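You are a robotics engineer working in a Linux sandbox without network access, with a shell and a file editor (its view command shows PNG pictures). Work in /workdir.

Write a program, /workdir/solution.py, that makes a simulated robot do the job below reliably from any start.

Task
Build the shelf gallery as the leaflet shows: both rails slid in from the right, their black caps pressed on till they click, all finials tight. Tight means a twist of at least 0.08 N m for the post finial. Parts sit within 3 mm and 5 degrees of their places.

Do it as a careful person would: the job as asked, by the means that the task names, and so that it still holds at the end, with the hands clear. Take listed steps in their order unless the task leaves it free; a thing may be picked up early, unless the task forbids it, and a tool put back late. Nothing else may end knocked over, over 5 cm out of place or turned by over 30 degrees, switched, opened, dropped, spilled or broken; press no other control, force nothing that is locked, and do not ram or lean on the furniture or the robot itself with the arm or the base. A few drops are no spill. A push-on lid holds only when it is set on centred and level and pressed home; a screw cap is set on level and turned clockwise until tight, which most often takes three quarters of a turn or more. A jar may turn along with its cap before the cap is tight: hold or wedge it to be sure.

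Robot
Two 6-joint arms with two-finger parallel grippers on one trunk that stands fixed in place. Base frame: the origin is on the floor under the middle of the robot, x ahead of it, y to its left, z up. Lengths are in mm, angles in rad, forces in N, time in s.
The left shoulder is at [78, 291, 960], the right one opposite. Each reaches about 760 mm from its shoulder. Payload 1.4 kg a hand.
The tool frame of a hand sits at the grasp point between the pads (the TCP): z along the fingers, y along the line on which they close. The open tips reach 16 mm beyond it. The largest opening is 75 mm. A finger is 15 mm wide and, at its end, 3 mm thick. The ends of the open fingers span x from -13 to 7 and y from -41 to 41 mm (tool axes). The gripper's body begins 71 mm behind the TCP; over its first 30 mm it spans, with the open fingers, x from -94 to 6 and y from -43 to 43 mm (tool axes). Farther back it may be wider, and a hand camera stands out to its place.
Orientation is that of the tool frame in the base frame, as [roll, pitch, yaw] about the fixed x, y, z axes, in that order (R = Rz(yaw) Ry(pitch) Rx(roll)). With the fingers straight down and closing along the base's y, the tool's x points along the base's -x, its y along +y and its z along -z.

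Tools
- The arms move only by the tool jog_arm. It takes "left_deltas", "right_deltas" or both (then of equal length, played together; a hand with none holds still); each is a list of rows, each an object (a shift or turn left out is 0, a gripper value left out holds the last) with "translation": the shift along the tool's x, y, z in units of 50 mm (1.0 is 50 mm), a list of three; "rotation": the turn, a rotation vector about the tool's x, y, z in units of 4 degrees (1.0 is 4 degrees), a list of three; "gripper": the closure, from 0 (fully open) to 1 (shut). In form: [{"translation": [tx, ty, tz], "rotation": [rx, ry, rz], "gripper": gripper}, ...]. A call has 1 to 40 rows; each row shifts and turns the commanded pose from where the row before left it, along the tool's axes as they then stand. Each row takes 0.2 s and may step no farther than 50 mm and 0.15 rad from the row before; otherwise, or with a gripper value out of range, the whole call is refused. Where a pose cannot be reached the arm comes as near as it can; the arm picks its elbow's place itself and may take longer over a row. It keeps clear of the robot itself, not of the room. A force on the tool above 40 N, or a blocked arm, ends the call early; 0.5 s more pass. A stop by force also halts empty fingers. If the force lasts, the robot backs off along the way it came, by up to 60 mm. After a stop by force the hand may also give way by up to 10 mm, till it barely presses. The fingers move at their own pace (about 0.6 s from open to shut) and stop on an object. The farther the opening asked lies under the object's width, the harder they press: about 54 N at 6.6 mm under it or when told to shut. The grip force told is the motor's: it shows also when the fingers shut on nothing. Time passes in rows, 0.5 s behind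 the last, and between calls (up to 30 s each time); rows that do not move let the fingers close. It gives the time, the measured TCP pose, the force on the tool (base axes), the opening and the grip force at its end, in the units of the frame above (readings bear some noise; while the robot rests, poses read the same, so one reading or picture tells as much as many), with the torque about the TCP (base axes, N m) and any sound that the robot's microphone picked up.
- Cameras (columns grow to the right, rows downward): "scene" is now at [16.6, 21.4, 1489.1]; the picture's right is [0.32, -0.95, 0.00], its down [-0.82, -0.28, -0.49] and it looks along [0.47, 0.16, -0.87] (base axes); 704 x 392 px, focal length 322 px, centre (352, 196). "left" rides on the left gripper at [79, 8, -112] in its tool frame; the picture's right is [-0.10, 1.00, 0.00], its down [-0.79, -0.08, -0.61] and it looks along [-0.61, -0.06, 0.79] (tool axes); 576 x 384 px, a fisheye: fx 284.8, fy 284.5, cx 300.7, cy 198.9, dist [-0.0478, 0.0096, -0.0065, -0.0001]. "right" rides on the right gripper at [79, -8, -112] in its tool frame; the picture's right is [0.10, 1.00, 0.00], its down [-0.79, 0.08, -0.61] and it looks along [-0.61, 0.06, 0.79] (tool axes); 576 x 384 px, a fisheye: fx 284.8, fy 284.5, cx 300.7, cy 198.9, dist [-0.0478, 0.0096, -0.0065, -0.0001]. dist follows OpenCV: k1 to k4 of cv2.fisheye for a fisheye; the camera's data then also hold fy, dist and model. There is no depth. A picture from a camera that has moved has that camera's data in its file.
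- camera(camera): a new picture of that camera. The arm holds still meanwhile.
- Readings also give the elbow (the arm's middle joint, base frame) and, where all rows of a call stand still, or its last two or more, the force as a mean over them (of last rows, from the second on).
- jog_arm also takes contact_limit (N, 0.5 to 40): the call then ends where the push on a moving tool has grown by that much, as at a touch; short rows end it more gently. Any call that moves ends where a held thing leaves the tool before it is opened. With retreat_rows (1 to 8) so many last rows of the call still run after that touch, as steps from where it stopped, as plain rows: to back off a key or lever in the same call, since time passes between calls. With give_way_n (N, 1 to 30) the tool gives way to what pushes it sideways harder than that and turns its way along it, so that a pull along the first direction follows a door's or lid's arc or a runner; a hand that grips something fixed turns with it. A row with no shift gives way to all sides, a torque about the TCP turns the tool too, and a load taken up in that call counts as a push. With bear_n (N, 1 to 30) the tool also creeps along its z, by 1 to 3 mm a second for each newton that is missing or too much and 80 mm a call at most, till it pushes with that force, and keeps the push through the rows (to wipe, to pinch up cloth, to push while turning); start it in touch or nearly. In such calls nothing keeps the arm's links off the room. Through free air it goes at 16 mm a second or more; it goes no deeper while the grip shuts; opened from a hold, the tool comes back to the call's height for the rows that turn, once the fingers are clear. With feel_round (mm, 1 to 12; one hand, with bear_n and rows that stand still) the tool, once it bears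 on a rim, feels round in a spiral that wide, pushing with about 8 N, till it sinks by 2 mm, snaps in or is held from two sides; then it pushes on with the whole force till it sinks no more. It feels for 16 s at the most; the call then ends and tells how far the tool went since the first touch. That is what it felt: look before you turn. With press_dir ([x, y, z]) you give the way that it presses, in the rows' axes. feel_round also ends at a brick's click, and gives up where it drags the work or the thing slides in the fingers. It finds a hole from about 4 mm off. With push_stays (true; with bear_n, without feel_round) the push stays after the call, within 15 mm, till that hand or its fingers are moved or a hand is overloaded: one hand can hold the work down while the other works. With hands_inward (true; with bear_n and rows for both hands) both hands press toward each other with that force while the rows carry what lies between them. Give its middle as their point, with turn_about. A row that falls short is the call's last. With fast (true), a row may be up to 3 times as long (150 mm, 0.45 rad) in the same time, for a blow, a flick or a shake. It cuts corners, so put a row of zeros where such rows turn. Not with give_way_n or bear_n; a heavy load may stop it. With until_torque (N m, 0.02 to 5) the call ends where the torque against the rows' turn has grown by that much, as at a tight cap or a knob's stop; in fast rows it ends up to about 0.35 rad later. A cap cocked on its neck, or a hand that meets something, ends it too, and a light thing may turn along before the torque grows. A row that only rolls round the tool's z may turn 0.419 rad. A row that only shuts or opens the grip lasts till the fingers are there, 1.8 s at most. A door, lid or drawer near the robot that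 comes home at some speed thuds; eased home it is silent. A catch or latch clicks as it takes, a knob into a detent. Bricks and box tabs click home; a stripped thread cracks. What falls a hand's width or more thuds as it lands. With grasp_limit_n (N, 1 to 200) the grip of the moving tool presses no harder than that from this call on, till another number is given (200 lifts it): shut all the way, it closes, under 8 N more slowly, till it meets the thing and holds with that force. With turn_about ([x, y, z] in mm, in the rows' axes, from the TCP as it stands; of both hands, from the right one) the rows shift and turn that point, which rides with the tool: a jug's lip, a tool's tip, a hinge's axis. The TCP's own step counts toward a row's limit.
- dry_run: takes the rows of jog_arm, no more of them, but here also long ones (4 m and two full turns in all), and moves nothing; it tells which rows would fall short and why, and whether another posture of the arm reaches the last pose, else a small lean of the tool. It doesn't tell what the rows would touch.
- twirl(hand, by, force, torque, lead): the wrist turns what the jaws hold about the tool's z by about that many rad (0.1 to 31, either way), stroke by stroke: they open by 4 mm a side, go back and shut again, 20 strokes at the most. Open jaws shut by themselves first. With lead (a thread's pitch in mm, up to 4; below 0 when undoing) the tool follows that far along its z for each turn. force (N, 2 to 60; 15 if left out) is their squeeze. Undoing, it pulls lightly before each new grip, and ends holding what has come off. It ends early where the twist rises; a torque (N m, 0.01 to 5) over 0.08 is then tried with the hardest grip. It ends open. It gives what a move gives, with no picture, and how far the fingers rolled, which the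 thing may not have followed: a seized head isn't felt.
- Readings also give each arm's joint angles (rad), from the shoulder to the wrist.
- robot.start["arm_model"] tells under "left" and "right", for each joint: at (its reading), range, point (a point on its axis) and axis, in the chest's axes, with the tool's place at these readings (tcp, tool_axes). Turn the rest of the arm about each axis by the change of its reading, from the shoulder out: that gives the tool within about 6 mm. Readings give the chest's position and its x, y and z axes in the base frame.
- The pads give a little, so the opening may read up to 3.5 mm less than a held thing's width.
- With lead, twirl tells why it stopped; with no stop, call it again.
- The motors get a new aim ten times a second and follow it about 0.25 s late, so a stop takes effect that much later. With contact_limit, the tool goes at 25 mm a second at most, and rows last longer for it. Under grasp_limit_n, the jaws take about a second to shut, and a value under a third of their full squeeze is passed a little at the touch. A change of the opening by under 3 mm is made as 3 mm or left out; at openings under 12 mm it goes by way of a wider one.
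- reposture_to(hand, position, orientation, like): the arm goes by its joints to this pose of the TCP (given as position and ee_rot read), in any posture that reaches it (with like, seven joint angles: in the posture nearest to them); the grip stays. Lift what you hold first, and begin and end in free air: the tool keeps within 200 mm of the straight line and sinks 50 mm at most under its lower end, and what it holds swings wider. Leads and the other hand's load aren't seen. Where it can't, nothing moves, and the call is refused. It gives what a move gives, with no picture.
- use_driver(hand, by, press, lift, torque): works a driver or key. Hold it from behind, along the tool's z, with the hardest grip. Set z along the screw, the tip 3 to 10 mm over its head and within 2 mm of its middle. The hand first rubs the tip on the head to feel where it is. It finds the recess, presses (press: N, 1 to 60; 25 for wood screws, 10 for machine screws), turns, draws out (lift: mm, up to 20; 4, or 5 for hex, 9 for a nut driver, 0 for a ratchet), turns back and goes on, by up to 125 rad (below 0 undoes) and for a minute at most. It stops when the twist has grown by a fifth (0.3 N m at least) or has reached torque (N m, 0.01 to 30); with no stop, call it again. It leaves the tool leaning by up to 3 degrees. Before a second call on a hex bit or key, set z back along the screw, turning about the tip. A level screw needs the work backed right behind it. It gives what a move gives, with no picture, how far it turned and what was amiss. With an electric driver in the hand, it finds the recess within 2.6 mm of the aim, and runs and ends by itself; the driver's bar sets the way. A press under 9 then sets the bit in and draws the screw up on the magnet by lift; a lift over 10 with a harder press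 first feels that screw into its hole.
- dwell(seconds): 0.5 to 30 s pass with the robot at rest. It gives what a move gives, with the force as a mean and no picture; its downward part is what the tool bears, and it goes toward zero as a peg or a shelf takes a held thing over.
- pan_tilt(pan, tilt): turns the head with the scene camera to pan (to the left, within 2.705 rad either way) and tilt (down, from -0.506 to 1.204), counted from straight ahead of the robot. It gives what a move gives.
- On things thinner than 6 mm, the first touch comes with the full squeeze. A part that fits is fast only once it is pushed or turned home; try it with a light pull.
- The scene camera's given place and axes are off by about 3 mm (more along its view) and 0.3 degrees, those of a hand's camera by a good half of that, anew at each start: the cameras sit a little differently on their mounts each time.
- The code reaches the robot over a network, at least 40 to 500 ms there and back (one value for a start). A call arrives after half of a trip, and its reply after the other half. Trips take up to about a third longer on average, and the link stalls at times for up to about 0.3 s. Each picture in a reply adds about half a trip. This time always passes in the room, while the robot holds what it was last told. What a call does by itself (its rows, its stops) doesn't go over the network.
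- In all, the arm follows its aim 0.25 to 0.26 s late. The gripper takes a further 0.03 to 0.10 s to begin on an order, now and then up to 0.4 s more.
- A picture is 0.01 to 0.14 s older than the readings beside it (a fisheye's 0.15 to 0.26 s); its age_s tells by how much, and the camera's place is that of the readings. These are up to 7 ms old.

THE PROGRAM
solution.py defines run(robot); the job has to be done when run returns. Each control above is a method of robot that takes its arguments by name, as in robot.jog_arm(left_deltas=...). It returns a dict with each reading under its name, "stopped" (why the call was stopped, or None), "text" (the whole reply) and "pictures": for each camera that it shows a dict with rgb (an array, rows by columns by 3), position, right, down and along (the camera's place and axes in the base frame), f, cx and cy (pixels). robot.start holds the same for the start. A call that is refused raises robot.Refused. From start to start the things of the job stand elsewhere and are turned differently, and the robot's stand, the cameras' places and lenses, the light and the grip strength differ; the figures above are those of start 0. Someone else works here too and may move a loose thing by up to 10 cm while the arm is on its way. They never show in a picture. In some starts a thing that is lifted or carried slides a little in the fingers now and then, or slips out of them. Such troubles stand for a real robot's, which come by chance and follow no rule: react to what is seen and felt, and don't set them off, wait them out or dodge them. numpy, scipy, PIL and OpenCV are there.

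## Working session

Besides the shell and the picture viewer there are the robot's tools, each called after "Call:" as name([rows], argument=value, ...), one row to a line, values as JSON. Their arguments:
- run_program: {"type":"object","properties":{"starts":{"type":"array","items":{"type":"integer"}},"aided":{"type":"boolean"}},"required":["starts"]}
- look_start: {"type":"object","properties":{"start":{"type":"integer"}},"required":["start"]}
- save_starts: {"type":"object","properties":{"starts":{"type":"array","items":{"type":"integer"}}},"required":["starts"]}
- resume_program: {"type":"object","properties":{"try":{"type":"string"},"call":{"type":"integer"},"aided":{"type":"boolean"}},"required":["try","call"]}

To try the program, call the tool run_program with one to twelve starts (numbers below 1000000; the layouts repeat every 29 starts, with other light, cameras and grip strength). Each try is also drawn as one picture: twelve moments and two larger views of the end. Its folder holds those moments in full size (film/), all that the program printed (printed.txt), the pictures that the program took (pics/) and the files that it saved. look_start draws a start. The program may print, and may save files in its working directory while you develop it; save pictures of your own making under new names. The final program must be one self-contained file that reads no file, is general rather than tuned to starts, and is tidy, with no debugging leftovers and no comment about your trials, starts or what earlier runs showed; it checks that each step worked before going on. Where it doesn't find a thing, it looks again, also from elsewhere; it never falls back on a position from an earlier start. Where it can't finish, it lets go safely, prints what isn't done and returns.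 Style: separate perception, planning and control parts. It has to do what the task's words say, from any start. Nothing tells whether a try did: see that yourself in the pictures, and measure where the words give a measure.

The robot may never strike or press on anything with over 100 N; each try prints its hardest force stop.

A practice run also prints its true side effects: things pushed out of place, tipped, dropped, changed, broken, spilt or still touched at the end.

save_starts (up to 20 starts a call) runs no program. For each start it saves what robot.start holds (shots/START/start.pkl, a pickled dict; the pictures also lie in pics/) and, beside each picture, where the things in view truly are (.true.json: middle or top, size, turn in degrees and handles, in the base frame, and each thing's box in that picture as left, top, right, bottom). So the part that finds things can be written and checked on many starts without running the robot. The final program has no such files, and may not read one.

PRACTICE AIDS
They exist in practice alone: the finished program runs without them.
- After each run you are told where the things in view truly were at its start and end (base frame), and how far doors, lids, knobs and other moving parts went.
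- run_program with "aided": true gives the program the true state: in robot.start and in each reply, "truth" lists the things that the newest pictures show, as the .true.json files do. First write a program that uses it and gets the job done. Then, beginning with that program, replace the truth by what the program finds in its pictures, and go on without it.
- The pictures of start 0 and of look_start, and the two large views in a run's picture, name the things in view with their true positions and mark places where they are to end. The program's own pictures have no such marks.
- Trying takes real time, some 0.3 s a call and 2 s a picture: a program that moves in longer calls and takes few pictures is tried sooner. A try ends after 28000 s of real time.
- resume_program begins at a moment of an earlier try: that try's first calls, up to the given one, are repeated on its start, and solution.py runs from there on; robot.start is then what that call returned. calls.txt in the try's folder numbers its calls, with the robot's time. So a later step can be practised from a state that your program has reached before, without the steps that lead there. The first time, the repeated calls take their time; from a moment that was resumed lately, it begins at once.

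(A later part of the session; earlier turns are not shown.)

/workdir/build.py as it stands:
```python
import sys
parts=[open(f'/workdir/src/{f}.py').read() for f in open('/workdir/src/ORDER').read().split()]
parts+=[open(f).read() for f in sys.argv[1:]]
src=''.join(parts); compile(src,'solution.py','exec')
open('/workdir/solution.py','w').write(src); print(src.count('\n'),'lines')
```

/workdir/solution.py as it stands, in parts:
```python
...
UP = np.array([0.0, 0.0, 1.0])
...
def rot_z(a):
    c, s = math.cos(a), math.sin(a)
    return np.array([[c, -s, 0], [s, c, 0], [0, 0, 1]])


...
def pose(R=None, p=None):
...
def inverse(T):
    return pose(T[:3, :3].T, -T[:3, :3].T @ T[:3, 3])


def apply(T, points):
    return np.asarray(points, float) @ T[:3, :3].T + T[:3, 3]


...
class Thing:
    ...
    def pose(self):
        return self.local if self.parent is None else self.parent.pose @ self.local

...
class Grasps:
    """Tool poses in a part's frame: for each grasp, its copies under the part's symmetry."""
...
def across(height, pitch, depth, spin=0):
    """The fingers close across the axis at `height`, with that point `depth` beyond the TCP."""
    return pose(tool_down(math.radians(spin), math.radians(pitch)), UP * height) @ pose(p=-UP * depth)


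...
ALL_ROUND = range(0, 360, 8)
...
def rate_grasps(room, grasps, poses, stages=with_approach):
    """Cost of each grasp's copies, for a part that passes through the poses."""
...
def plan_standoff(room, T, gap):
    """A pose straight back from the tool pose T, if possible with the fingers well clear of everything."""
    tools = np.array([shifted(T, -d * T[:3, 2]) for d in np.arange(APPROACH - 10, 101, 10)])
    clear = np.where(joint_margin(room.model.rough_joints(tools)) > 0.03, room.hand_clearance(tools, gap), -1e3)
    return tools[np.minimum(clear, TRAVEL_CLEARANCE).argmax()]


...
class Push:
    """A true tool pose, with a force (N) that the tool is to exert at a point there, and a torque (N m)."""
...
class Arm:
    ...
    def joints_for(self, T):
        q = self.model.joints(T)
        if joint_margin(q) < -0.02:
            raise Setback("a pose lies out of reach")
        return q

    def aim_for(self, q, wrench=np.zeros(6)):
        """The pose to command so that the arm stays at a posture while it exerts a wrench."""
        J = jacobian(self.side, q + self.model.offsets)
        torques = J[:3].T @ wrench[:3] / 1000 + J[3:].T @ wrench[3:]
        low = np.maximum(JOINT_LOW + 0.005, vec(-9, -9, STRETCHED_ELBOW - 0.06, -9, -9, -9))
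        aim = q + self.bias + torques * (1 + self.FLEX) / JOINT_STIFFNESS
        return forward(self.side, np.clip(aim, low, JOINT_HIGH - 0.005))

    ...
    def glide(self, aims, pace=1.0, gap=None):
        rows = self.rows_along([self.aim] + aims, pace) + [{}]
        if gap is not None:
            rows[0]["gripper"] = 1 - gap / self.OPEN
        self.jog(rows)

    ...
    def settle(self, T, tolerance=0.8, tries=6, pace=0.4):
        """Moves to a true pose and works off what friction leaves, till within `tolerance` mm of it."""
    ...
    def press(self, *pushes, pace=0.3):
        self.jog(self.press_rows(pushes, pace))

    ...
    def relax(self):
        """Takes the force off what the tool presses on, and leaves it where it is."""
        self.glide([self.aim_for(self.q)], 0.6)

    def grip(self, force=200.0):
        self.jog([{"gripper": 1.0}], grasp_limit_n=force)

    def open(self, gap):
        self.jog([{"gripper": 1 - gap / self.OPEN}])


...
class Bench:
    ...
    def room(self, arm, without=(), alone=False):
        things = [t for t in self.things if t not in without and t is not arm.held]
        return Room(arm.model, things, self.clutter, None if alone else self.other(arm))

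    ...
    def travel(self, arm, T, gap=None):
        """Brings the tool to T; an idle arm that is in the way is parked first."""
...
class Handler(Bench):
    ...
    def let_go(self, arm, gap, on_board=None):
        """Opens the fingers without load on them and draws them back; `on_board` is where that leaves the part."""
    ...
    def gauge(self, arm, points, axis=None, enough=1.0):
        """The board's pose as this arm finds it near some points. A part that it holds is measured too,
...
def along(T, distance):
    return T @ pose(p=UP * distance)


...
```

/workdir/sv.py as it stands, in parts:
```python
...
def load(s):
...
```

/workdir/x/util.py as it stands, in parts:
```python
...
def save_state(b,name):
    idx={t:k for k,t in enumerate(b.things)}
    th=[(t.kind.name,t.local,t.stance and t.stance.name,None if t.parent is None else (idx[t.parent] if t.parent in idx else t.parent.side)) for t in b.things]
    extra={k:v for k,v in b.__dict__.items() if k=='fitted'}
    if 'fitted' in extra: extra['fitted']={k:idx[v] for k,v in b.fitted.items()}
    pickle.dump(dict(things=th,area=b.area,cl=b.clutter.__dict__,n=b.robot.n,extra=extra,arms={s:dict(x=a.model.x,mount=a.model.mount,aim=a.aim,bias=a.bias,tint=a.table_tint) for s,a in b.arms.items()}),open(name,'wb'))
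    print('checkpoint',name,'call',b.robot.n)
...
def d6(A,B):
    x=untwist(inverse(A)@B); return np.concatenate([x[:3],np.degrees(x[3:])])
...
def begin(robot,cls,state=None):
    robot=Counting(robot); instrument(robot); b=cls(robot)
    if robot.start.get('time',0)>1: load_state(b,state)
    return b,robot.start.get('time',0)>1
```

```bash
cd /workdir && cat src/scene.py src/calib.py
```

```text
# ----------------------------------------------------------------------------
# Perception: the things on the table, and refining their poses from views
# ----------------------------------------------------------------------------
class Stance:
    """A way in which a part rests. Cut at `level` over the ground it shows a length by width footprint;
    `poses` are those that the part may have with that footprint on the origin and along x."""

    def __init__(self, name, level, footprint, poses, on_table=False):
        self.name, self.level, self.footprint, self.poses, self.on_table = name, level, footprint, poses, on_table


def upright(*turns):
    return [pose(rot_z(math.radians(a))) for a in turns]


def lying(middle, height, droop, turns=(0, 180), spins=(0,)):
    """Poses on the side, with the point `middle` of the axis at `height` and the far end `droop` degrees down."""
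    axes = [rot_z(math.radians(a)) @ rot_y(math.radians(90 + droop)) @ rot_z(math.radians(b))
            for a in turns for b in spins]
    return [pose(R, UP * height - R[:, 2] * middle) for R in axes]


class Kind:
    """`top` is the height of the face on which parts may rest, for kinds that have one."""

    def __init__(self, name, shape, count, stances, top=None):
        self.name, self.shape, self.count, self.stances, self.top = name, shape, count, stances, top


BOARD = Kind("board", BOARD_SHAPE, 1, [Stance("flat", 22, (400, 140), upright(0, 180), True)], BOARD_TOP)
HOLDER = Kind("post holder", HOLDER_SHAPE, 1, [Stance("flat", 22, (130, 110), upright(0, 90), True)], 24.0)
RAIL_REST = Kind("rail rest", RAIL_REST_SHAPE, 1, [Stance("flat", 8, (220, 90), upright(0), True)], 6.0)
CAP_REST = Kind("cap rest", CAP_REST_SHAPE, 1, [Stance("flat", 8, (90, 40), upright(0), True)], 8.4)
RAIL = Kind("rail", RAIL_SHAPE, 2, [Stance("racked", 20, (360, 8), lying(RAIL_LENGTH / 2, 20, 0), True),
                                    Stance("lying", 6, (360, 8), lying(RAIL_LENGTH / 2, 6, 0.6))])
POST = Kind("post", POST_SHAPE, 5, [Stance("upright", 60, (20, 20), upright(0, 30, 60, 90, 120, 150)),
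                                    Stance("lying", 12, (88, 20), lying(46, 10.6, 2.9, spins=(0, 90)))])
FINIAL = Kind("finial", FINIAL_SHAPE, 5, [Stance("lying", 10, (32, 20), lying(16, 10, 5.5, range(0, 360, 45))),
                                          Stance("upright", 12, (22, 22), upright(0))])
CAP = Kind("cap", CAP_SHAPE, 2, [Stance("lying", 8, (24, 15), lying(12, 7.6, 0, range(0, 360, 45))),
                                 Stance("upright", 12, (16, 16), upright(0))])


class Thing:
    """A part or fixture. It rests in a stance, or rides with its `parent`: the board, or an arm."""

    def __init__(self, kind, T, stance=None):
        self.kind, self.shape, self.stance = kind, kind.shape, stance
        self.parent, self.local = None, T

    @property
    def pose(self):
        return self.local if self.parent is None else self.parent.pose @ self.local

    @pose.setter
    def pose(self, T):
        self.local = T if self.parent is None else inverse(self.parent.pose) @ T

    @property
    def middle(self):
        return apply(self.pose, self.shape.middle)

    def attach(self, parent):
        T = self.pose
        self.parent = parent
        self.pose = T


class Freedom:
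    """How far a thing may be from its believed pose: spreads of shift (mm) and turn (degrees) in a pivot frame."""

    def __init__(self, thing, shift, turn, pivot=None):
        self.thing, self.spread = thing, np.concatenate([shift, np.radians(turn)])
        self.pivot = pose(p=thing.middle) if pivot is None else pivot


class Survey:
    """The poses of some things that fit a few views best. `commit` takes them over."""

    CAMERA_SPREAD = vec(0.7, 0.7, 0.7, 0.003, 0.003, 0.003)

    def __init__(self, views, freedoms, things, reaches=(8, 4, 2.5), spacing=4.0):
        self.views, self.freedoms = views, freedoms
        self.believed = {thing: thing.pose for thing in list(things) + [f.thing for f in freedoms]}
        self.slots = {f.thing: k for k, f in enumerate(freedoms)}
        self.moving = [t for t in self.believed if t in self.slots or t.parent in self.slots]
        self.pairs = [(k, thing) for k, view in enumerate(views) for thing in self.moving if view.may_show(thing)]
        sightings = [Sighting(views[k].picture, thing.shape, lambda x, k=k, t=thing: self._seen(k, t, x),
                              lambda x, k=k, t=thing: self._others(k, t, x)) for k, thing in self.pairs]
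        cameras = [self.CAMERA_SPREAD * (1 if view.model is views[0].model else 3) for view in views[1:]]
        prior = np.concatenate([f.spread for f in freedoms] + cameras)
        self.fit = Fit(sightings, prior, reaches=reaches, spacing=spacing)

    def pose_of(self, thing, x=None):
        x = self.fit.x if x is None else x
        T = self.believed[thing]
        for mover in (thing, thing.parent):
            if mover in self.slots:
                k = self.slots[mover]
                pivot = self.freedoms[k].pivot
                T = pivot @ twist(x[6 * k:6 * k + 6]) @ inverse(pivot) @ T
        return T

    def _from_base(self, k, x):
        at = 6 * (len(self.freedoms) + k - 1)
        return self.views[k].from_base if k == 0 else twist(x[at:at + 6]) @ self.views[k].from_base

    def _seen(self, k, thing, x):
        return self._from_base(k, x) @ self.pose_of(thing, x)

    def _others(self, k, thing, x):
        from_base = self._from_base(k, x)
        bodies = [(t.shape, self.pose_of(t, x)) for t in self.believed if t is not thing] + self.views[k].occluders
        return [(shape, from_base @ T) for shape, T in bodies]

    def support(self, thing):
        """The share of the thing's visible edges that the pictures bear out, and how many samples they make."""
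        rows = [(s, e) for (_, t), s, e in zip(self.pairs, self.fit.support, self.fit.extent) if t is thing]
        support, extent = np.sum(rows, axis=0) if rows else (0.0, 0.0)
        return support / max(extent, 1e-6), extent

    def filling(self, thing):
        """The share of the thing's visible area that has its material's colour."""
        total, count = 0.0, 1e-6
        for k, view in enumerate(self.views):
            if (k, thing) in self.pairs:
                v, u = np.nonzero(silhouette(view.lens, [(thing.shape, self._seen(k, thing, self.fit.x))]))
                every = slice(None, None, len(u) // 400 + 1)
                uv = np.column_stack([u, v])[every][view.picture.blocked[v, u][every] == 0]
                bodies = [(thing.shape, self._seen(k, thing, self.fit.x))] + self._others(k, thing, self.fit.x)
                uv = uv[first_hit(bodies, view.lens.rays(uv))[1] == 0]
                total += view.picture.looks_like(thing.shape.material)[uv[:, 1], uv[:, 0]].sum()
                count += len(uv)
        return total / count

    def confirms(self, thing, share=0.5, extent=12):
        found, length = self.support(thing)
        return found > share and length > extent

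    def commit(self):
        poses = {thing: self.pose_of(thing) for thing in self.moving}
        for thing in sorted(poses, key=lambda t: t.parent is not None):
            thing.pose = poses[thing]


# ----------------------------------------------------------------------------
# Perception: finding things in overhead maps made from several views
# ----------------------------------------------------------------------------
SURE, LIKELY = 0.62, 0.45


class Overhead:
    """A grid over the table on which the views vote for materials."""

    def __init__(self, views, low, high, cell):
        self.views, self.cell = views, cell
        self.xy = np.stack(np.meshgrid(*[np.arange(a, b, cell) for a, b in zip(low, high)], indexing="ij"), -1)

    def votes(self, material, z, explained=()):
        """From -1 to 1 per cell, for its point at height z; things in `explained` don't count."""
        points = np.dstack([self.xy, np.broadcast_to(z, self.xy.shape[:2])]).astype(np.float32)
        total, weight = 0.0, 0.02
        for view in self.views:
            clear = 1 - np.maximum(view.picture.blocked, view.mask_of(explained, view.from_base, 2))
            clear[[0, -1]], clear[:, [0, -1]] = 0, 0
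            seen = apply(view.from_base.astype(np.float32), points)
            uv = view.lens.project(seen)
            w = read_along(clear, uv) * (seen[..., 2] > 0) * (300 / np.linalg.norm(seen, axis=-1).clip(200)) ** 2
            total = total + w * (2 * read_along(view.picture.looks_like(material), uv) - 1)
            weight = weight + w
        return (total / weight).astype(np.float32)

    def places(self, votes, length, width, most):
        """The best few (score, x, y, turn) for a footprint with the material inside and not around it."""
        rim = max(8.0, 0.12 * width)
        half = int((math.hypot(length, width) / 2 + rim) / self.cell) + 2
        x, y = np.indices((2 * half + 1,) * 2) * self.cell - half * self.cell
        best, best_turn = np.full(votes.shape, -1.0), np.zeros(votes.shape)
        count = 1 if length == width else int(np.clip(math.pi * length / min(width, 40), 8, 120))
        for turn in np.arange(count) * math.pi / count:
            u, v = x * math.cos(turn) + y * math.sin(turn), y * math.cos(turn) - x * math.sin(turn)
            out = np.maximum(np.abs(u) - length / 2, np.abs(v) - width / 2)
            inside, around = ramp(out, 0, -self.cell), (out > 2) & (out < rim + 2)
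            kernel = (0.6 * inside / inside.sum() - 0.4 * around / around.sum()).astype(np.float32)
            score = cv2.filter2D(votes, -1, kernel, borderType=cv2.BORDER_CONSTANT)
            best_turn[score > best], best = turn, np.maximum(best, score)
        found = []
        while len(found) < most and best.max() > 0.2:
            at = np.unravel_index(best.argmax(), best.shape)
            found.append((best[at], *self.xy[at], best_turn[at]))
            local = (self.xy - self.xy[at]) @ rot_z(best_turn[at])[:2, :2]
            best[(np.abs(local) < vec(length, width) * 0.7 + 4).all(-1)] = -1
        return found


def ground_height(things, xy):
    """Height of what lies under the points: the table, or the top of a fixture."""
    z = np.full(np.shape(xy)[:-1], TABLE_Z)
    for thing in things:
        if thing.kind.top is not None:
            local = (xy - thing.pose[:2, 3]) @ thing.pose[:2, :2]
            z[(np.abs(local) < thing.shape.corners.max(0)[:2]).all(-1)] = TABLE_Z + thing.kind.top
    return z


def best_views(views, thing, count):
    """The views that show most of a thing, each from a different direction."""
    corners = apply(thing.pose, thing.shape.corners[::max(len(thing.shape.corners) // 16, 1)])
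    worth = np.array([view.shows(corners).mean() / np.linalg.norm(view.camera[:3, 3] - thing.middle) for view in views])
    sights = np.array([unit(view.camera[:3, 3] - thing.middle) for view in views])
    chosen = []
    while len(chosen) < count and worth.max() > 0:
        k = worth.argmax()
        chosen.append(views[k])
        worth = worth * (1 - 0.5 * ramp(sights @ sights[k], 0.8, 1.0))
        worth[k] = 0
    return chosen


def try_place(views, things, kind, stance, place, slack):
    """The best-fitting thing of a kind at a place on the table, as a list of at most one (merit, thing)."""
    _, x, y, turn = place
    z = TABLE_Z if stance.on_table else float(ground_height(things, vec(x, y)))
    swing = min(20.0, 600 * slack / stance.footprint[0])
    tilt = 0.3 if kind.top else 1.5
    best = None
    for local in stance.poses:
        thing = Thing(kind, pose(rot_z(turn), vec(x, y, z)) @ local, stance)
        chosen = best_views(views, thing, 4)
        if chosen:
            freedom = Freedom(thing, (5 * slack, 5 * slack, 1.5 * slack), (tilt * slack, tilt * slack, swing))
            survey = Survey(chosen, [freedom], things, (10 * slack, 6, 3.5, 2.5), 5.0)
            share, extent = survey.support(thing)
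            if extent > 12 and (best is None or share > best[0]):
                best = share, thing, survey
    if best is None:
        return []
    share, thing, survey = best
    survey.commit()
    return [(share * min(survey.filling(thing) / 0.6, 1.0), thing)]


def find(views, things, kind, wanted, area, slack=1.0):
    """Up to `wanted` things of a kind that the views show in an area (two corners), besides the known `things`."""
    overhead = Overhead(views, *area, 2.0 if kind.top is None else 4.0)
    material, tried = kind.shape.material, []
    ground = ground_height(things, overhead.xy)

    def best(least):
        chosen = []
        for merit, thing in sorted(tried, key=lambda entry: -entry[0]):
            if merit > least and not any(overlap(thing, other) for other in list(things) + chosen):
                chosen.append(thing)
        return chosen[:wanted]

    for stance in kind.stances:
        explained = [(t.shape, t.pose) for t in list(things) + best(SURE) if t.shape.material == material]
        votes = overhead.votes(material, stance.level + (TABLE_Z if stance.on_table else ground), explained)
        for place in overhead.places(votes, *stance.footprint, wanted - len(best(SURE)) + 3):
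            tried += try_place(views, list(things) + best(SURE), kind, stance, place, slack)
            if len(best(SURE)) == wanted:
                return best(SURE)
    return best(LIKELY)


def board_guesses(views):
    """Rough poses of the board, either way round, from views of arms that aren't calibrated yet."""
    overhead = Overhead(views, (150, -500), (950, 700), 4.0)
    places = overhead.places(overhead.votes("board", TABLE_Z + BOARD_TOP), *BOARD.stances[0].footprint, 1)
    return [pose(rot_z(turn), vec(x, y, TABLE_Z)) @ local for _, x, y, turn in places for local in BOARD.stances[0].poses]


def table_area(views):
    """Two corners of the table top: the largest patch of its colour."""
    overhead = Overhead(views, (100, -800), (1100, 1000), 8.0)
    votes = cv2.blur(overhead.votes("table", TABLE_Z), (3, 3))
    _, labels, stats, _ = cv2.connectedComponentsWithStats((votes > -0.2).astype(np.uint8) & (votes != 0))
    xy = overhead.xy[labels == 1 + stats[1:, cv2.CC_STAT_AREA].argmax()]
    return np.percentile(xy, 0.5, axis=0) - 15, np.percentile(xy, 99.5, axis=0) + 15


def overlap(a, b):
    """Whether two things claim the same room."""
    return min(b.shape.distance(apply(inverse(b.pose), a.middle)), a.shape.distance(apply(inverse(a.pose), b.middle))) < 1.0


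class Clutter:
    """Height map of what stands on the table besides the kit. The leaflet leans away from the robot."""

    CELL, SLOPE, HIGHEST = 6.0, 1.4, 270.0

    def __init__(self, views, things, area):
        self.low = area[0] + 45
        overhead = Overhead(views, self.low, area[1] - 45, self.CELL)
        foreign = overhead.votes("table", TABLE_Z, [(t.shape, t.pose) for t in things]) < -0.6
        foreign = cv2.morphologyEx(foreign.astype(np.uint8), cv2.MORPH_OPEN, np.ones((9, 9), np.uint8))
        foreign[-1] = 1
        behind = np.maximum.accumulate(cv2.dilate(foreign, np.ones((5, 5), np.uint8)), axis=0)
        self.heights = TABLE_Z + np.minimum(np.cumsum(behind, axis=0) * self.CELL * self.SLOPE, self.HIGHEST)

    def height(self, xy):
        cell = np.clip(((xy - self.low) / self.CELL).round().astype(int), 0, np.array(self.heights.shape) - 1)
        return self.heights[cell[..., 0], cell[..., 1]]


# ----------------------------------------------------------------------------
# Perception: where an arm truly is, and the views of its camera
# ----------------------------------------------------------------------------
class ArmModel:
    """Maps the joint angles that the motors read to the true poses of tool and camera.

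    Its parameters are the joints' offsets, their sag under load, and small misplacements of base and tool."""

    MEAN = np.concatenate([np.zeros(6), np.radians([0, 0.08, -0.2, 0.6, 0.25, 0.7]), np.zeros(12)])
    SPREAD = np.concatenate([np.radians([1, 1.2, 2.5, 3, 1, 3]), np.radians([0.01, 0.05, 0.3, 0.3, 0.2, 0.3]),
                             [10, 5, 3, 0.003, 0.003, 0.003], [1.5, 1.2, 1.2, 0.002, 0.002, 0.002]])

    def __init__(self, side):
        self.side = side
        self.mount = CAMERA_MOUNT[side]
        self.calibrated = False
        self.set(self.MEAN)

    def set(self, x):
        self.x = x.copy()
        self.offsets, self.sag = self.x[:6], self.x[6:12]
        at_base = pose(p=ARM_BASE[self.side])
        self.base, self.tip = at_base @ twist(x[12:18]) @ inverse(at_base), twist(x[18:24])

    def tool(self, q, load=None):
        load = gravity_load(self.side, q) if load is None else load
        return self.base @ forward(self.side, q + self.offsets + self.sag * load) @ self.tip

    def rough_joints(self, T):
        """Readings for true tool poses (..., 4, 4), leaving out the sag."""
        return solve_joints(self.side, inverse(self.base) @ T @ inverse(self.tip)) - self.offsets

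    def joints(self, T):
        q = self.rough_joints(T)
        return q if np.isnan(q).any() else q - self.sag * gravity_load(self.side, q)


class View:
    """A picture of a hand camera, with the arm's state at that moment and the bodies of the other hand."""

    def __init__(self, raw, model, q, gap, table_tint=None, occluders=()):
        self.picture, self.occluders = Picture(raw, table_tint), list(occluders)
        self.lens, self.model, self.q, self.gap = self.picture.lens, model, q, gap
        self.load = gravity_load(model.side, q)
        self.update()

    def update(self):
        """Takes over the arm model's present state."""
        self.tool = self.model.tool(self.q, self.load)
        self.camera = self.tool @ self.model.mount
        self.from_base, self.from_tool = inverse(self.camera), inverse(self.model.mount)
        self.hand_mask = self.picture.rim | self.mask_of(hand_bodies(self.model.side, self.gap), self.from_tool, 8)
        fingers = self.mask_of(finger_bodies(self.gap), self.from_tool, 3 if self.model.calibrated else 8)
        self.picture.blocked = (self.hand_mask | fingers).astype(np.float32)

    def shows(self, points):
        """Which of the points (base frame) lie in the free part of the picture."""
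        seen = apply(self.from_base, points)
        uv = self.lens.project(seen)
        inside = (seen[:, 2] > 5) & (uv > 2).all(1) & (uv < vec(self.lens.width - 3, self.lens.height - 3)).all(1)
        return inside & (read_along(self.picture.blocked, uv[:, None])[:, 0] < 0.5)

    def may_show(self, thing):
        seen = apply(self.from_base, thing.middle)
        reach = np.linalg.norm(seen)
        return seen[2] + thing.shape.radius > 0.5 * reach and reach < 600 + thing.shape.radius

    def mask_of(self, bodies, to_camera, grow):
        return silhouette(self.lens, [(shape, to_camera @ T) for shape, T in bodies], grow)


def fit_mount(model, views):
    """Finds the camera's place on the gripper from the outlines of the fingers."""
    nominal, sightings = CAMERA_MOUNT[model.side], []
    for view in views:
        view.picture.blocked = view.hand_mask.astype(np.float32)
        sightings += [Sighting(view.picture, shape, lambda x, T=T: inverse(nominal @ twist(x)) @ T, creases=False)
                      for shape, T in finger_bodies(view.gap)]
    fit = Fit(sightings, [1.2, 1.2, 2.2, 0.001, 0.001, 0.001], reaches=(10, 6, 4, 2.5))
    if fit.share > 0.4:
        model.mount = nominal @ twist(fit.x)
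    for view in views:
        view.update()


def sight_board(view, board_pose, reaches=(30, 20, 10, 5, 3, 2.5)):
    """Fit of the camera's pose to the board in one view; its parameters turn and shift the camera."""
    place = Sighting(view.picture, BOARD_SHAPE, lambda x: inverse(view.camera @ twist(x)) @ board_pose)
    fit = Fit([place], [15, 15, 15, 0.08, 0.08, 0.08], reaches=reaches)
    fit.camera_on_board = inverse(board_pose) @ view.camera @ twist(fit.x)
    return fit


def calibrate(board_pose, sighted):
    """Adjusts the arm models and the board's place on the table to (view, board fit) pairs.

    Returns the board's pose and each pair's misfit in standard deviations."""
    models = list({view.model.side: view.model for view, _ in sighted}.values())
    unmodelled = np.diag(vec(0.7, 0.7, 0.7, 0.0025, 0.0025, 0.0025) ** 2)
    whiten = [np.linalg.inv(np.linalg.cholesky(fit.covariance + unmodelled)) for _, fit in sighted]
    mean = np.concatenate([np.zeros(3)] + [m.MEAN for m in models])
    spread = np.concatenate([[50, 50, 0.2]] + [m.SPREAD for m in models])

    def board_at(z):
        x = z * spread
        return board_pose @ pose(rot_z(x[2]), vec(x[0], x[1], 0))

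    def misfits(z):
        for model, x in zip(models, np.split((mean + z * spread)[3:], len(models))):
            model.set(x)
        board = board_at(z)
        cameras = [view.model.tool(view.q, view.load) @ view.model.mount for view, _ in sighted]
        return np.array([W @ untwist(inverse(board @ fit.camera_on_board) @ camera)
                         for W, camera, (_, fit) in zip(whiten, cameras, sighted)])

    z = (np.concatenate([np.zeros(3)] + [m.x for m in models]) - mean) / spread
    for _ in range(4):
        now = misfits(z)
        slope = np.stack([(misfits(z + 1e-3 * e) - now) / 1e-3 for e in np.eye(len(z))], -1)
        weight = 1 / np.sqrt(1 + (now ** 2).mean(1) / 4)
        A, b = (slope * weight[:, None, None]).reshape(-1, len(z)), (now * weight[:, None]).ravel()
        z = z - np.linalg.solve(A.T @ A + np.eye(len(z)), A.T @ b + z)
    return board_at(z), np.sqrt((misfits(z) ** 2).mean(1))


def calibrate_on_board(views, guesses):
    """Calibrates the arms on the board, which lies near one of the guessed poses. Returns its pose, or None."""
    def sound(sighted):
        return [(view, fit) for view, fit in sighted if fit.share > 0.6 and fit.extent[0] > 60]

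    rated = [(T, [(view, sight_board(view, T)) for view in views]) for T in guesses]
    board, sighted = max(rated, key=lambda entry: sum(fit.support[0] * fit.share for _, fit in entry[1]))
    for _ in range(2):
        if min(sum(view.model.side == side for view, _ in sound(sighted)) for side in ARM_BASE) < 3:
            return None
        board, _ = calibrate(board, sound(sighted))
        for view in views:
            view.update()
        sighted = [(view, sight_board(view, board, (8, 4, 2.5))) for view in views]
    return board
```

```bash
cd /workdir && cat x/e4.py x/e7.py; cat runs/022_start27/printed.txt; tail -20 runs/021_start27/printed.txt; ls runs/022_start27
```

```text
def run(robot):
    b,resumed=begin(robot,Fitter)
    b.survey(); b.park(b.arms['right']); save_state(b,'s0.pkl'); board=b.board
    try:
        order=sorted(range(5),key=lambda k:apply(board.pose,SOCKETS[k])[1])
        posts=sorted([t for t in b.things if t.kind is POST],key=lambda t:np.linalg.norm(t.middle-ARM_BASE['left']))
        for k,post in zip(order,posts):
            print('post',k); b.fit_post(post,k)
        for a in b.arms.values(): b.park(a)
        save_state(b,'s1.pkl')
    except Exception: traceback.print_exc(file=sys.stdout)

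def run(robot):
    b,resumed=begin(robot,Fitter,'/workdir/runs/014_start27/s1.pkl'); board=b.board
    board.pose=pose(rot_z(math.atan2(board.pose[1,0],board.pose[0,0])),board.pose[:3,3]*vec(1,1,0)+730*UP)
    for t in b.things:
        if t.kind is POST: t.local[2,3]=24-TENON
    try:
        rails=[t for t in b.things if t.kind is RAIL]; caps=[t for t in b.things if t.kind is CAP]
        b.fit_rail(rails[0],0)
        b.fit_cap(caps[0],rails[0],0)
        b.fit_rail(rails[1],1)
        b.fit_cap(caps[1],rails[1],1)
        save_state(b,'s4.pkl')
        f=min([t for t in b.things if t.kind is FINIAL],key=lambda t:t.middle[1])
        seat=pose(p=SOCKETS[4]+UP*(POST_TOP-TENON))
        arm=b.fetch(f,lambda room: rate_grasps(room,GRASPS[FINIAL],[board.pose@shifted(seat,UP*5)]))
        seat=b.best_spin(arm,spun(shifted(seat,UP*5)),30*UP)@pose(p=-5*UP)
        tool=lambda h,a=0: board.pose@seat@pose(rot_z(a),UP*h)@inverse(f.local)
        b.travel(arm,tool(35)); arm.settle(tool(15),1.5,2,pace=.25)
        frame=b.gauge(arm,apply(board.pose@seat,[UP*h+s for h in (7,14) for s in ring(5,0,3)]),UP); board.pose=frame
        arm.settle(tool(11),0.7,5)
        print('tool',arm.pose[:3,:3])
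        pickle.dump(seat,open('seat.pkl','wb')); save_state(b,'s5.pkl')
        for h,F in ((7,0.5),(4,1),(2,2),(2,4)):
            arm.press(Push(tool(h),-F*UP,apply(board.pose@seat,UP*8)),pace=.15); print(h,F,d6(board.pose@seat,f.pose),arm.force)
    except Exception: traceback.print_exc(file=sys.stdout)
[ 0.  -0.1  6.6 -0.4  0.6 -0.1] [ 0.1 -0.3  0.7] [2. 0. 2.]
  [346] #1 height board 0.99/69 [-2.2  3.2  3.8 -0.1 -0.2  0.1] finial 0.69/79 [-1.   3.4  3.9 -0.4  3.4 -0.1] cams 0.8
   height [-0.  -0.3  6.7  3.1 -0.4 -0.3]
limit
  [350] #2 height board 0.99/58 [-2.8  2.   3.7 -0.1 -0.2  0.1] finial 0.68/79 [-1.8  2.2  3.8 -0.   3.4 -0.1] cams 0.3
   height [ 0.1 -0.3  6.6  3.  -0.7 -0.2]
  [357] #3 height board 0.99/37 [-3.9  2.1  4.  -0.  -0.2  0.2] finial 0.77/87 [-3.6  1.9  4.9  0.6  1.7  0. ] cams 0.1
   height [ 0.   0.1  6.4  1.6 -1.2 -0.2]
Traceback (most recent call last):
  File "solution.py", line 2154, in run
    b.travel(arm,vert(40,yaw),40); fr=b.gauge(arm,apply(S,[UP*10])); S=fr@seat
    ~~~~~~~~^^^^^^^^^^^^^^^^^^^^^
  File "solution.py", line 1735, in travel
    if not self.try_travel(arm, T, gap):
           ~~~~~~~~~~~~~~~^^^^^^^^^^^^^
  File "solution.py", line 1724, in try_travel
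    goal, widest, room = arm.joints_for(T), max(arm.gap, gap or 0), self.room(arm)
                         ~~~~~~~~~~~~~~^^^
  File "solution.py", line 1549, in joints_for
    raise Setback("a pose lies out of reach")
<run_path>.Setback: a pose lies out of reach
  [293] #11 gauge board 0.78/103 [-1.8 -2.   1.7  0.  -0.1 -0. ] cap 0.83/20 [ 1.1 -0.1 -1.1  0.2 -0.4 -0.2] cams 2.6
  [295] #12 gauge board 0.90/113 [ 1.2  0.3 -3.3 -0.1  0.5  0.1] cams
   backing [-5.   4.9  3.  -0.9 -1.1 -0.3] [ 0.1  0.9 -0.3] [ 0.1 -2.3  0.4]
   slipped on [-5.7  0.8 -2.4 -0.3  0.2  0.1] out 6.1 [-0.3  0.1 -0.9]
   pressed 6 None 7.6 [-3.5  3.1  0.7 -0.7 -1.  -0.3]
   pressed 11 None 9.0 [-2.4  1.8 -1.5 -0.2 -1.1  0.1]
   [308] heard: snap
   pressed 14 snap 9.3 [-1.8  0.8 -2.8 -0.1 -1.   0.2]
checkpoint s4.pkl call 317
  [320] #13 take finial 0.83/41 [-1.   0.   0.1  0.   0.  -1.3] cams
   grip [-0.9 -0.6  0.3  0.   0.   0.1] gap 20.0
  [335] #14 gauge board 0.85/233 [ 2.1  1.5 -0.9 -0.   0.6  0.2] finial 0.72/59 [ 1.7 -0.   1.1 -0.1  0.1 -0.3] cams 5.3
tool [[-0.1  1.  -0.3]
 [ 0.3  0.3  0.9]
 [ 1.  -0.  -0.3]]
checkpoint s5.pkl call 340
7 0.5 [ 0.8 -0.6 10.8 -0.5 -0.1  0. ] [-0.3  0.6  0. ]
4 1 [ 0.1  0.2  6.  -0.4  0.3 -0.2] [-1.  -0.4  1. ]
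2 2 [-0.4 -0.4  6.6 -0.5  0.2 -0. ] [-1.4 -0.8  2.6]
2 4 [-0.2 -0.8  7.4 -0.7 -0.2  0. ] [-0.7 -0.3  4.6]
calls.txt
film
film.png
my_001_height_finial.jpg
my_002_height_finial.jpg
my_003_height_finial.jpg
pics
printed.txt
solution.py
sv_001.pkl
sv_002.pkl
sv_003.pkl
```

```bash
cd /workdir && cat > x/e9.py <<'EOF'

def runs_of(ok):
    """longest circular run: (length, first index)"""
    n=len(ok); best=(0,0)
    for k in range(n):
        if ok[k] and not ok[k-1]:
            m=0
            while ok[(k+m)%n]: m+=1
            best=max(best,(m,k))
    return best
def run(robot):
    b,resumed=begin(robot,Fitter,'/workdir/runs/021_start27/s5.pkl'); board=b.board; robot=b.robot
    try:
        arm=b.arms['right']; f=arm.held; seat=pickle.load(open('/workdir/runs/021_start27/seat.pkl','rb')); S=board.pose@seat
        tool=lambda h,a=0: S@pose(rot_z(a),UP*h)@inverse(f.local)
        tq=lambda a: np.array(a.reply[a.side+'_torque'])*100
        def truth():
            r=robot.camera(camera=arm.side)
            t=[t for t in r['truth'] if 'finial' in t['name']]
            t=min(t,key=lambda t:np.linalg.norm(np.array(t.get('middle',t.get('top')))-S[:3,3]))
            print('     truth',{k:v for k,v in t.items() if k not in('box','size','name')})
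        arm.press(Push(tool(5),-2*UP,apply(S,UP*8)),pace=.15)
        b.let_go(arm,40,along(seat,5.5))
        G=Grasps([(across(10,p,9.5),20.4,0) for p in range(-72,73,6)],ALL_ROUND)
        best=None
        for side,a in b.arms.items():
            c=rate_grasps(b.room(a,[f],alone=True),G,[S@pose(p=UP*3)])
            R=[runs_of(np.isfinite(r)) for r in c]; print(side,[r[0]*8 for r in R])
            for g,(m,k) in enumerate(R):
                if best is None or m>best[0]: best=(m,k,g,side)
        m,k,g,side=best; print(best); arm=b.arms[side]
        hi=math.radians(8*(k+m-2)); lo=math.radians(8*(k+1)); grasp=G.tools[g,0]
        tool=lambda h,a: S@pose(rot_z(a),UP*h)@grasp
        b.travel(arm,plan_standoff(b.room(arm,alone=True),tool(5.5,hi),36),36); S=b.gauge(arm,apply(S,[UP*10]))@seat
        h=5.0
        for n in range(8):
            arm.settle(tool(h,hi),0.8,5,pace=.25); arm.grip(12); print(n,'grip',arm.gap,arm.reply[side+'_finger_force'],d6(tool(h,hi),arm.pose),tq(arm))
            for part in np.array_split(np.linspace(hi,lo,int((hi-lo)/0.09)+1),3):
                aims=[arm.aim_for(arm.joints_for(tool(h,a)),Push(tool(h,a),-1.5*UP,apply(S,UP*8)).wrench) for a in part]
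                arm.glide(aims,1.0); print('    ',d6(tool(h,part[-1]),arm.pose),arm.force,tq(arm),arm.gap)
            h=(inverse(S)@arm.pose@inverse(grasp))[2,3]
            arm.relax(); arm.open(36); truth()
            arm.glide([arm.aim_for(arm.joints_for(tool(h,a))) for a in np.linspace(lo,hi,int((hi-lo)/0.09)+1)],1.0)
            h=max(h,0)
    except Exception: traceback.print_exc(file=sys.stdout)
EOF
python build.py x/util.py x/e9.py && python -c "import ast;ast.parse(open('solution.py').read())" && python -c "
import json;d=json.load(open('shots/27/pics/000_scene.true.json'));print(type(d)); print([t for t in (d if isinstance(d,list) else d['things']) if 'finial' in str(t)][:1])"
```

```text
2176 lines
<class 'dict'>
[{'name': 'post finial', 'centre': [504.0, -99.0, 740.0], 'size': [21.0, 21.0, 32.0], 'yaw': -90.0, 'tilt': 96, 'foot_top_z': [728.0, 752.0], 'box': [435, 173, 446, 182]}]
```

```bash
cd /workdir && sed -i "s/t.get('middle',t.get('top'))/t['centre']/" x/e9.py && python build.py x/util.py x/e9.py
```

```text
2176 lines
```

Call:
resume_program(try="runs/021_start27", call=340, aided=true)

```text
start 27: the program ran to its end; ended at 1090 s after 100 calls; force stops 0; side effects: none; picture: runs/023_start27/film.png
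truly, at the start (base frame, mm): oak shelf board middle [470.0, 150.0, 742.0], turned -90.0 degrees; gallery post middle [254.0, 548.0, 778.0], turned -153.0 degrees; gallery post middle [354.0, 579.0, 778.0], turned -107.0 degrees; gallery post middle [541.0, 419.0, 778.0], turned 9.0 degrees; gallery post middle [335.0, 222.0, 778.0], turned 175.0 degrees; gallery post middle [426.0, 397.0, 778.0], turned -100.0 degrees; gallery rail middle [266.0, 11.0, 750.0], turned 175.0 degrees; gallery rail middle [316.0, 7.0, 750.0], turned 175.0 degrees; post finial middle [504.0, -99.0, 740.0], turned -90.0 degrees; post finial middle [529.0, -228.0, 740.0], turned 109.0 degrees; post finial middle [451.0, -314.0, 740.0], turned 143.0 degrees; post finial middle [539.0, -156.0, 740.0], turned -172.0 degrees; post finial middle [583.0, -298.0, 740.0], turned -3.0 degrees; rail end cap middle [290.0, 476.0, 746.0], turned 142.0 degrees; rail end cap middle [330.0, 445.0, 746.0], turned 142.0 degrees; end cap rest middle [311.0, 460.0, 735.0], turned -128.0 degrees
truly, at the end (base frame, mm): oak shelf board middle [470.0, 151.0, 742.0], turned -90.0 degrees; gallery post middle [425.0, 71.0, 785.0], turned 90.0 degrees; gallery post middle [425.0, 231.0, 785.0], turned -89.0 degrees; gallery post middle [426.0, 310.0, 785.0], turned 90.0 degrees; gallery post middle [425.0, -9.0, 785.0], turned 86.0 degrees; gallery post middle [425.0, 150.0, 785.0], turned -90.0 degrees; gallery rail middle [425.0, 155.0, 775.0], turned -180.0 degrees; gallery rail middle [425.0, 155.0, 807.0], turned 180.0 degrees; post finial middle [504.0, -99.0, 740.0], turned -90.0 degrees; post finial middle [529.0, -228.0, 740.0], turned 109.0 degrees; post finial middle [425.0, -9.0, 841.0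], turned -50.0 degrees; post finial middle [539.0, -156.0, 740.0], turned -172.0 degrees; post finial middle [583.0, -298.0, 740.0], turned -3.0 degrees; rail rest middle [290.0, 6.0, 740.0], turned -95.0 degrees; leaflet middle [788.0, 134.0, 863.0], turned -90.0 degrees
0.6
     [-2.3  1.  -1.1 -0.2 -0.6 -0.8] [ 0.6 -1.4  2.4] [0. 5. 3.] 20.6
     [-0.8 -2.1 -0.4  0.3 -0.1 -0.3] [0.2 1.7 0.8] [ 2.  3. -2.] 20.6
     truth {'centre': [425.0, -9.0, 845.0], 'yaw': -157.0, 'tilt': 0, 'foot_top_z': [829.0, 861.0]}
2 grip 20.4 15.8 [ 0.7  2.1 -1.5 -0.4  0.1  0. ] [-2. -2.  1.]
     [ 0.2  0.  -1.6  0.2  0.1 -0.5] [-3.4  1.5 -0.1] [ 4. -2.  4.] 20.4
     [-0.3  0.9 -1.7 -0.3 -0.3 -0.6] [ 1.1 -0.8  2.3] [ 4.  2. -3.] 20.4
     [ 0.6 -0.5 -1.1  0.4  0.1 -0.5] [-0.1  0.3  2.9] [-5.  2.  1.] 20.4
     truth {'centre': [425.0, -9.0, 844.0], 'yaw': -20.0, 'tilt': 0, 'foot_top_z': [828.0, 860.0]}
3 grip 20.4 14.9 [-0.3  1.6 -1.2 -0.2  0.1 -0.1] [-1. -3.  2.]
     [-1.1 -0.1 -1.3  0.3 -0.1 -0.6] [-2.1  1.8 -0.3] [ 0. -2.  0.] 20.4
     [-1.8  1.6 -1.  -0.2 -0.4 -0.7] [ 2.2 -2.4  3.5] [1. 1. 5.] 20.4
     [-0.1 -0.3 -0.7  0.3  0.  -0.5] [ 0.  -0.2  2.2] [-6. -3. -1.] 20.4
     truth {'centre': [425.0, -9.0, 844.0], 'yaw': 116.0, 'tilt': 0, 'foot_top_z': [828.0, 860.0]}
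4 grip 20.4 11.6 [-0.4  1.5 -1.1 -0.4  0.1  0. ] [ 1. -1.  2.]
     [-2.4 -0.8 -1.6  0.7 -0.1 -0.4] [ 0.8 -2.7  3. ] [8. 0. 2.] 20.4
     [-1.7  2.  -1.3  0.1 -0.7 -0.3] [ 1.7 -1.7  3.4] [8. 5. 1.] 20.4
     [ 0.4 -1.7 -0.3  0.2 -0.2 -0.3] [-1.8 -0.1  1.6] [-2.  1.  1.] 20.4
     truth {'centre': [425.0, -9.0, 843.0], 'yaw': -106.0, 'tilt': 0, 'foot_top_z': [827.0, 859.0]}
5 grip 20.4 15.0 [ 0.5  2.2  0.1 -0.1 -0.1  0.2] [ 1. -1.  4.]
     [-0.2 -0.9 -0.3 -0.1 -0.4 -0.7] [-1.4 -0.4 -0.6] [1. 4. 5.] 20.4
     [-1.6  0.8  0.3 -0.6 -0.1 -0.5] [ 1.  -1.2  2.5] [-1. 11.  2.] 20.4
     [-0.6 -0.8  0.8  0.3  0.4 -0.5] [-0.4  0.1  0.2] [-3. -4.  3.] 20.4
     truth {'centre': [425.0, -9.0, 842.0], 'yaw': 32.0, 'tilt': 0, 'foot_top_z': [826.0, 858.0]}
6 grip 20.4 11.6 [ 0.4  2.1  1.  -0.4 -0.1 -0.1] [-1. -4.  1.]
     [-0.8 -1.5  1.3  0.2  0.4 -0.5] [-2.1  0.7  0.5] [-8.  1.  2.] 20.4
     [-1.   1.4  1.5  0.2 -0.5 -0.4] [ 1.9 -1.2  2.8] [3. 6. 2.] 20.4
     [ 0.6 -1.4  1.8 -0.  -0.1 -0.4] [0.  0.  1.4] [0. 1. 1.] 20.4
     truth {'centre': [425.0, -9.0, 842.0], 'yaw': 173.0, 'tilt': 0, 'foot_top_z': [826.0, 858.0]}
7 grip 20.2 15.3 [-0.6  2.4 -0.9 -0.3  0.1 -0.2] [2. 3. 3.]
     [-1.6 -1.8 -0.9  0.2 -0.6 -0.9] [-1.   1.1  0.8] [ 1. -3.  2.] 20.0
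     [-3.1  0.9 -0.9 -0.5 -0.7 -0.5] [ 0.9 -0.9  2.1] [2. 6. 2.] 20.0
     [-1.9 -0.8 -0.4 -0.2  0.4 -0.5] [ 0.5 -0.3  1.8] [7. 1. 3.] 20.0
     truth {'centre': [425.0, -9.0, 841.0], 'yaw': -50.0, 'tilt': 0, 'foot_top_z': [825.0, 857.0]}
```

```bash
cd /workdir && head -16 runs/023_start27/printed.txt; tail -12 runs/023_start27/calls.txt | cut -c1-200
```

```text
left [16, 24, 32, 32, 32, 48, 48, 48, 48, 56, 64, 80, 248, 232, 232, 224, 216, 216, 200, 184, 184, 128, 120, 120, 104]
right [16, 24, 24, 24, 32, 40, 40, 40, 32, 40, 40, 48, 64, 232, 232, 200, 184, 184, 176, 168, 168, 168, 160, 152, 152]
(31, 11, 12, 'left')
  [347] #1 gauge board 0.90/83 [ 1.6 -2.9  3.3 -0.4 -0.1 -0.1] cams
0 grip 20.4 14.7 [-0.6  2.2 -2.1 -0.5  0.1  0.1] [ 4.  1. -2.]
     [-1.9  1.6 -2.   0.5  0.3 -0.7] [-3.8  2.9  1. ] [ 6. -3.  4.] 20.4
     [-0.2  1.7 -2.   0.1 -0.7 -0.8] [-0.2 -1.   4. ] [5. 1. 4.] 20.4
     [ 0.7 -1.4 -1.7  0.2 -0.2 -0.6] [ 0.1 -0.6  3.8] [0. 1. 3.] 20.4
     truth {'centre': [425.0, -9.0, 845.0], 'yaw': 67.0, 'tilt': 0, 'foot_top_z': [829.0, 862.0]}
1 grip 20.6 13.0 [-1.1  2.1 -1.3 -0.4  0.  -0.3] [-6.  0. -1.]
     [-3.   0.8 -1.2  0.2 -0.2 -0.9] [-4.5  2.  -0.3] [-1. -4.  5.] 20.6
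     [-2.3  1.  -1.1 -0.2 -0.6 -0.8] [ 0.6 -1.4  2.4] [0. 5. 3.] 20.6
     [-0.8 -2.1 -0.4  0.3 -0.1 -0.3] [0.2 1.7 0.8] [ 2.  3. -2.] 20.6
     truth {'centre': [425.0, -9.0, 845.0], 'yaw': -157.0, 'tilt': 0, 'foot_top_z': [829.0, 861.0]}
2 grip 20.4 15.8 [ 0.7  2.1 -1.5 -0.4  0.1  0. ] [-2. -2.  1.]
     [ 0.2  0.  -1.6  0.2  0.1 -0.5] [-3.4  1.5 -0.1] [ 4. -2.  4.] 20.4
429 1059.3 s jog_arm
430 1060.7 s jog_arm
431 1062.0 s jog_arm
432 1063.4 s jog_arm
433 1065.8 s jog_arm
434 1069.8 s jog_arm
435 1073.7 s jog_arm
436 1077.7 s jog_arm
437 1079.1 s jog_arm
438 1080.5 s jog_arm
439 1081.0 s camera
440 1090.0 s jog_arm
```

```bash
cd /workdir && python - <<'EOF'
s=open('x/e9.py').read()
s=s.replace("for n in range(8):","for n in range(11):\n            if n==8: pickle.dump((S,hi,lo,grasp,h),open('st.pkl','wb')); save_state(b,'s6.pkl')")
s=s.replace("int((hi-lo)/0.09)+1),3):","int((hi-lo)/0.09)+1),3 if n<8 else 9):")
s=s.replace("arm.glide(aims,1.0); print(","arm.glide(aims,1.0); n>=8 and print(")
open('x/e9.py','w').write(s)
EOF
python build.py x/util.py x/e9.py
```

```text
2177 lines
```

Call:
resume_program(try="runs/021_start27", call=340, aided=true)

```text
start 27: the program ran to its end; ended at 1179 s after 135 calls; force stops 0; side effects: none; picture: runs/024_start27/film.png
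truly, at the start (base frame, mm): oak shelf board middle [470.0, 150.0, 742.0], turned -90.0 degrees; gallery post middle [254.0, 548.0, 778.0], turned -153.0 degrees; gallery post middle [354.0, 579.0, 778.0], turned -107.0 degrees; gallery post middle [541.0, 419.0, 778.0], turned 9.0 degrees; gallery post middle [335.0, 222.0, 778.0], turned 175.0 degrees; gallery post middle [426.0, 397.0, 778.0], turned -100.0 degrees; gallery rail middle [266.0, 11.0, 750.0], turned 175.0 degrees; gallery rail middle [316.0, 7.0, 750.0], turned 175.0 degrees; post finial middle [504.0, -99.0, 740.0], turned -90.0 degrees; post finial middle [529.0, -228.0, 740.0], turned 109.0 degrees; post finial middle [451.0, -314.0, 740.0], turned 143.0 degrees; post finial middle [539.0, -156.0, 740.0], turned -172.0 degrees; post finial middle [583.0, -298.0, 740.0], turned -3.0 degrees; rail end cap middle [290.0, 476.0, 746.0], turned 142.0 degrees; rail end cap middle [330.0, 445.0, 746.0], turned 142.0 degrees; end cap rest middle [311.0, 460.0, 735.0], turned -128.0 degrees
truly, at the end (base frame, mm): oak shelf board middle [470.0, 151.0, 742.0], turned -90.0 degrees; gallery post middle [425.0, 71.0, 785.0], turned 90.0 degrees; gallery post middle [425.0, 231.0, 785.0], turned -89.0 degrees; gallery post middle [426.0, 310.0, 785.0], turned 90.0 degrees; gallery post middle [425.0, -9.0, 785.0], turned 86.0 degrees; gallery post middle [425.0, 150.0, 785.0], turned -90.0 degrees; gallery rail middle [425.0, 155.0, 775.0], turned -180.0 degrees; gallery rail middle [425.0, 155.0, 807.0], turned 180.0 degrees; post finial middle [504.0, -99.0, 740.0], turned -90.0 degrees; post finial middle [529.0, -228.0, 740.0], turned 109.0 degrees; post finial middle [425.0, -9.0, 840.0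], turned -66.0 degrees; post finial middle [539.0, -156.0, 740.0], turned -172.0 degrees; post finial middle [583.0, -298.0, 740.0], turned -3.0 degrees; rail end cap middle [425.0, 334.0, 775.0], turned 0.0 degrees; rail end cap middle [426.0, 333.0, 807.0], turned 0.0 degrees; rail rest middle [290.0, 6.0, 740.0], turned -95.0 degrees
nt s6.pkl call 434
8 grip 17.8 14.2 [-0.3  1.2 -2.   0.   0.  -0.2] [2. 0. 0.]
     [-0.5  1.1 -1.8 -0.1 -0.2 -0.6] [-1.1  0.9 -0.2] [-4. -6.  3.] 17.8
     [ 0.8 -0.6 -1.7 -0.  -0.3 -0.5] [-1.   1.1  0.7] [-2.  2.  0.] 17.8
     [-2.3 -1.4 -2.1  0.2 -0.3 -0.5] [-1.   0.7  0.2] [0. 1. 5.] 17.8
     [-6.4 -0.5 -3.4  0.2 -1.3 -0.6] [ 4.1 -2.2  2.9] [9. 2. 2.] 17.8
     [-3.8  1.3 -2.4 -0.1 -1.1 -0.8] [-3.6  3.1  0.6] [0. 4. 5.] 17.8
     [-1.6  1.5 -2.2 -0.3 -0.8 -1. ] [-0.1  0.   1.1] [2. 2. 4.] 17.8
     [ 1.4  1.6 -1.9 -0.3 -0.3 -0.7] [ 2.3 -4.1  0.8] [ 3. -2.  4.] 17.8
     [ 0.6 -1.3 -1.4 -0.6 -0.1 -0.7] [ 0.1 -1.2  2.2] [4. 8. 2.] 17.8
     [ 0.6 -1.9 -1.9 -0.4  0.1 -0.3] [ 0.4 -0.2  1.2] [ 4.  3. -1.] 17.8
     truth {'centre': [425.0, -9.0, 841.0], 'yaw': 81.0, 'tilt': 0, 'foot_top_z': [825.0, 857.0]}
9 grip 17.6 13.8 [-0.1  1.6 -1.9 -0.1  0.2 -0.4] [0. 1. 1.]
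     [-0.   1.4 -2.5  0.2 -0.1 -0.7] [ 1.6 -1.5  0.2] [ 1. -2. -3.] 17.6
     [ 0.   0.5 -1.9  0.2  0.1 -0.8] [-2.2  0.8  0.4] [-1. -1.  2.] 17.6
     [-1.8 -0.4 -2.1  0.5 -0.4 -1. ] [-1.5  0.2  0.2] [ 6. -2.  5.] 17.6
     [-4.  -1.3 -2.9  0.4 -1.3 -0.9] [ 1.4 -1.1  1.7] [5. 1. 5.] 17.6
     [-4.3  2.5 -2.3 -0.1 -1.2 -0.7] [-3.7  2.6  1.1] [-3.  2.  1.] 17.6
     [-0.7  1.2 -1.8 -0.4 -0.6 -1.5] [ 0.8 -0.7  0.8] [1. 0. 7.] 17.8
     [ 2.1  0.4 -1.  -0.5  0.1 -1.4] [ 1.4 -1.   2. ] [ 0.  0. 12.] 17.4
     [ 2.4 -0.8 -0.5 -0.6  0.3 -1. ] [ 0.8 -0.6  1.2] [1. 1. 2.] 17.6
     [ 0.7 -1.3 -0.1 -0.6  0.4 -1.2] [-0.2  0.4  2.3] [-1.  2. 11.] 17.8
     truth {'centre': [425.0, -9.0, 840.0], 'yaw': -67.0, 'tilt': 0, 'foot_top_z': [824.0, 856.0]}
10 grip 17.2 12.5 [-0.8  1.6 -2.4 -0.3 -0.1  0. ] [ 1. -2.  5.]
     [-0.2  1.1 -3.6 -0.3 -0.1 -0.2] [-4.2  1.6  1.3] [ 4. -2.  8.] 16.6
     [-0.3 -0.6 -4.8 -0.   0.  -0.7] [-0.6  1.2  1.5] [1. 0. 7.] 16.6
     [-2.2 -2.6 -5.9  0.3 -0.5 -0.4] [-1.5  0.8  2. ] [-3. -2. 11.] 16.0
   [475] stopped in row 7 (left hand): the held thing left the tool; the commanded pose is now the measured one
Traceback (most recent call last):
  File "solution.py", line 2172, in run
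    arm.glide(aims,1.0); n>=8 and print('    ',d6(tool(h,part[-1]),arm.pose),arm.force,tq(arm),arm.gap)
    ~~~~~~~~~^^^^^^^^^^
  File "solution.py", line 1607, in glide
    self.jog(rows)
    ~~~~~~~~^^^^^^
  File "solution.py", line 1592, in jog
    raise Setback(reply["stopped"])
<run_path>.Setback: stopped in row 7 (left hand): the held thing left the tool; the commanded pose is now the measured one
```

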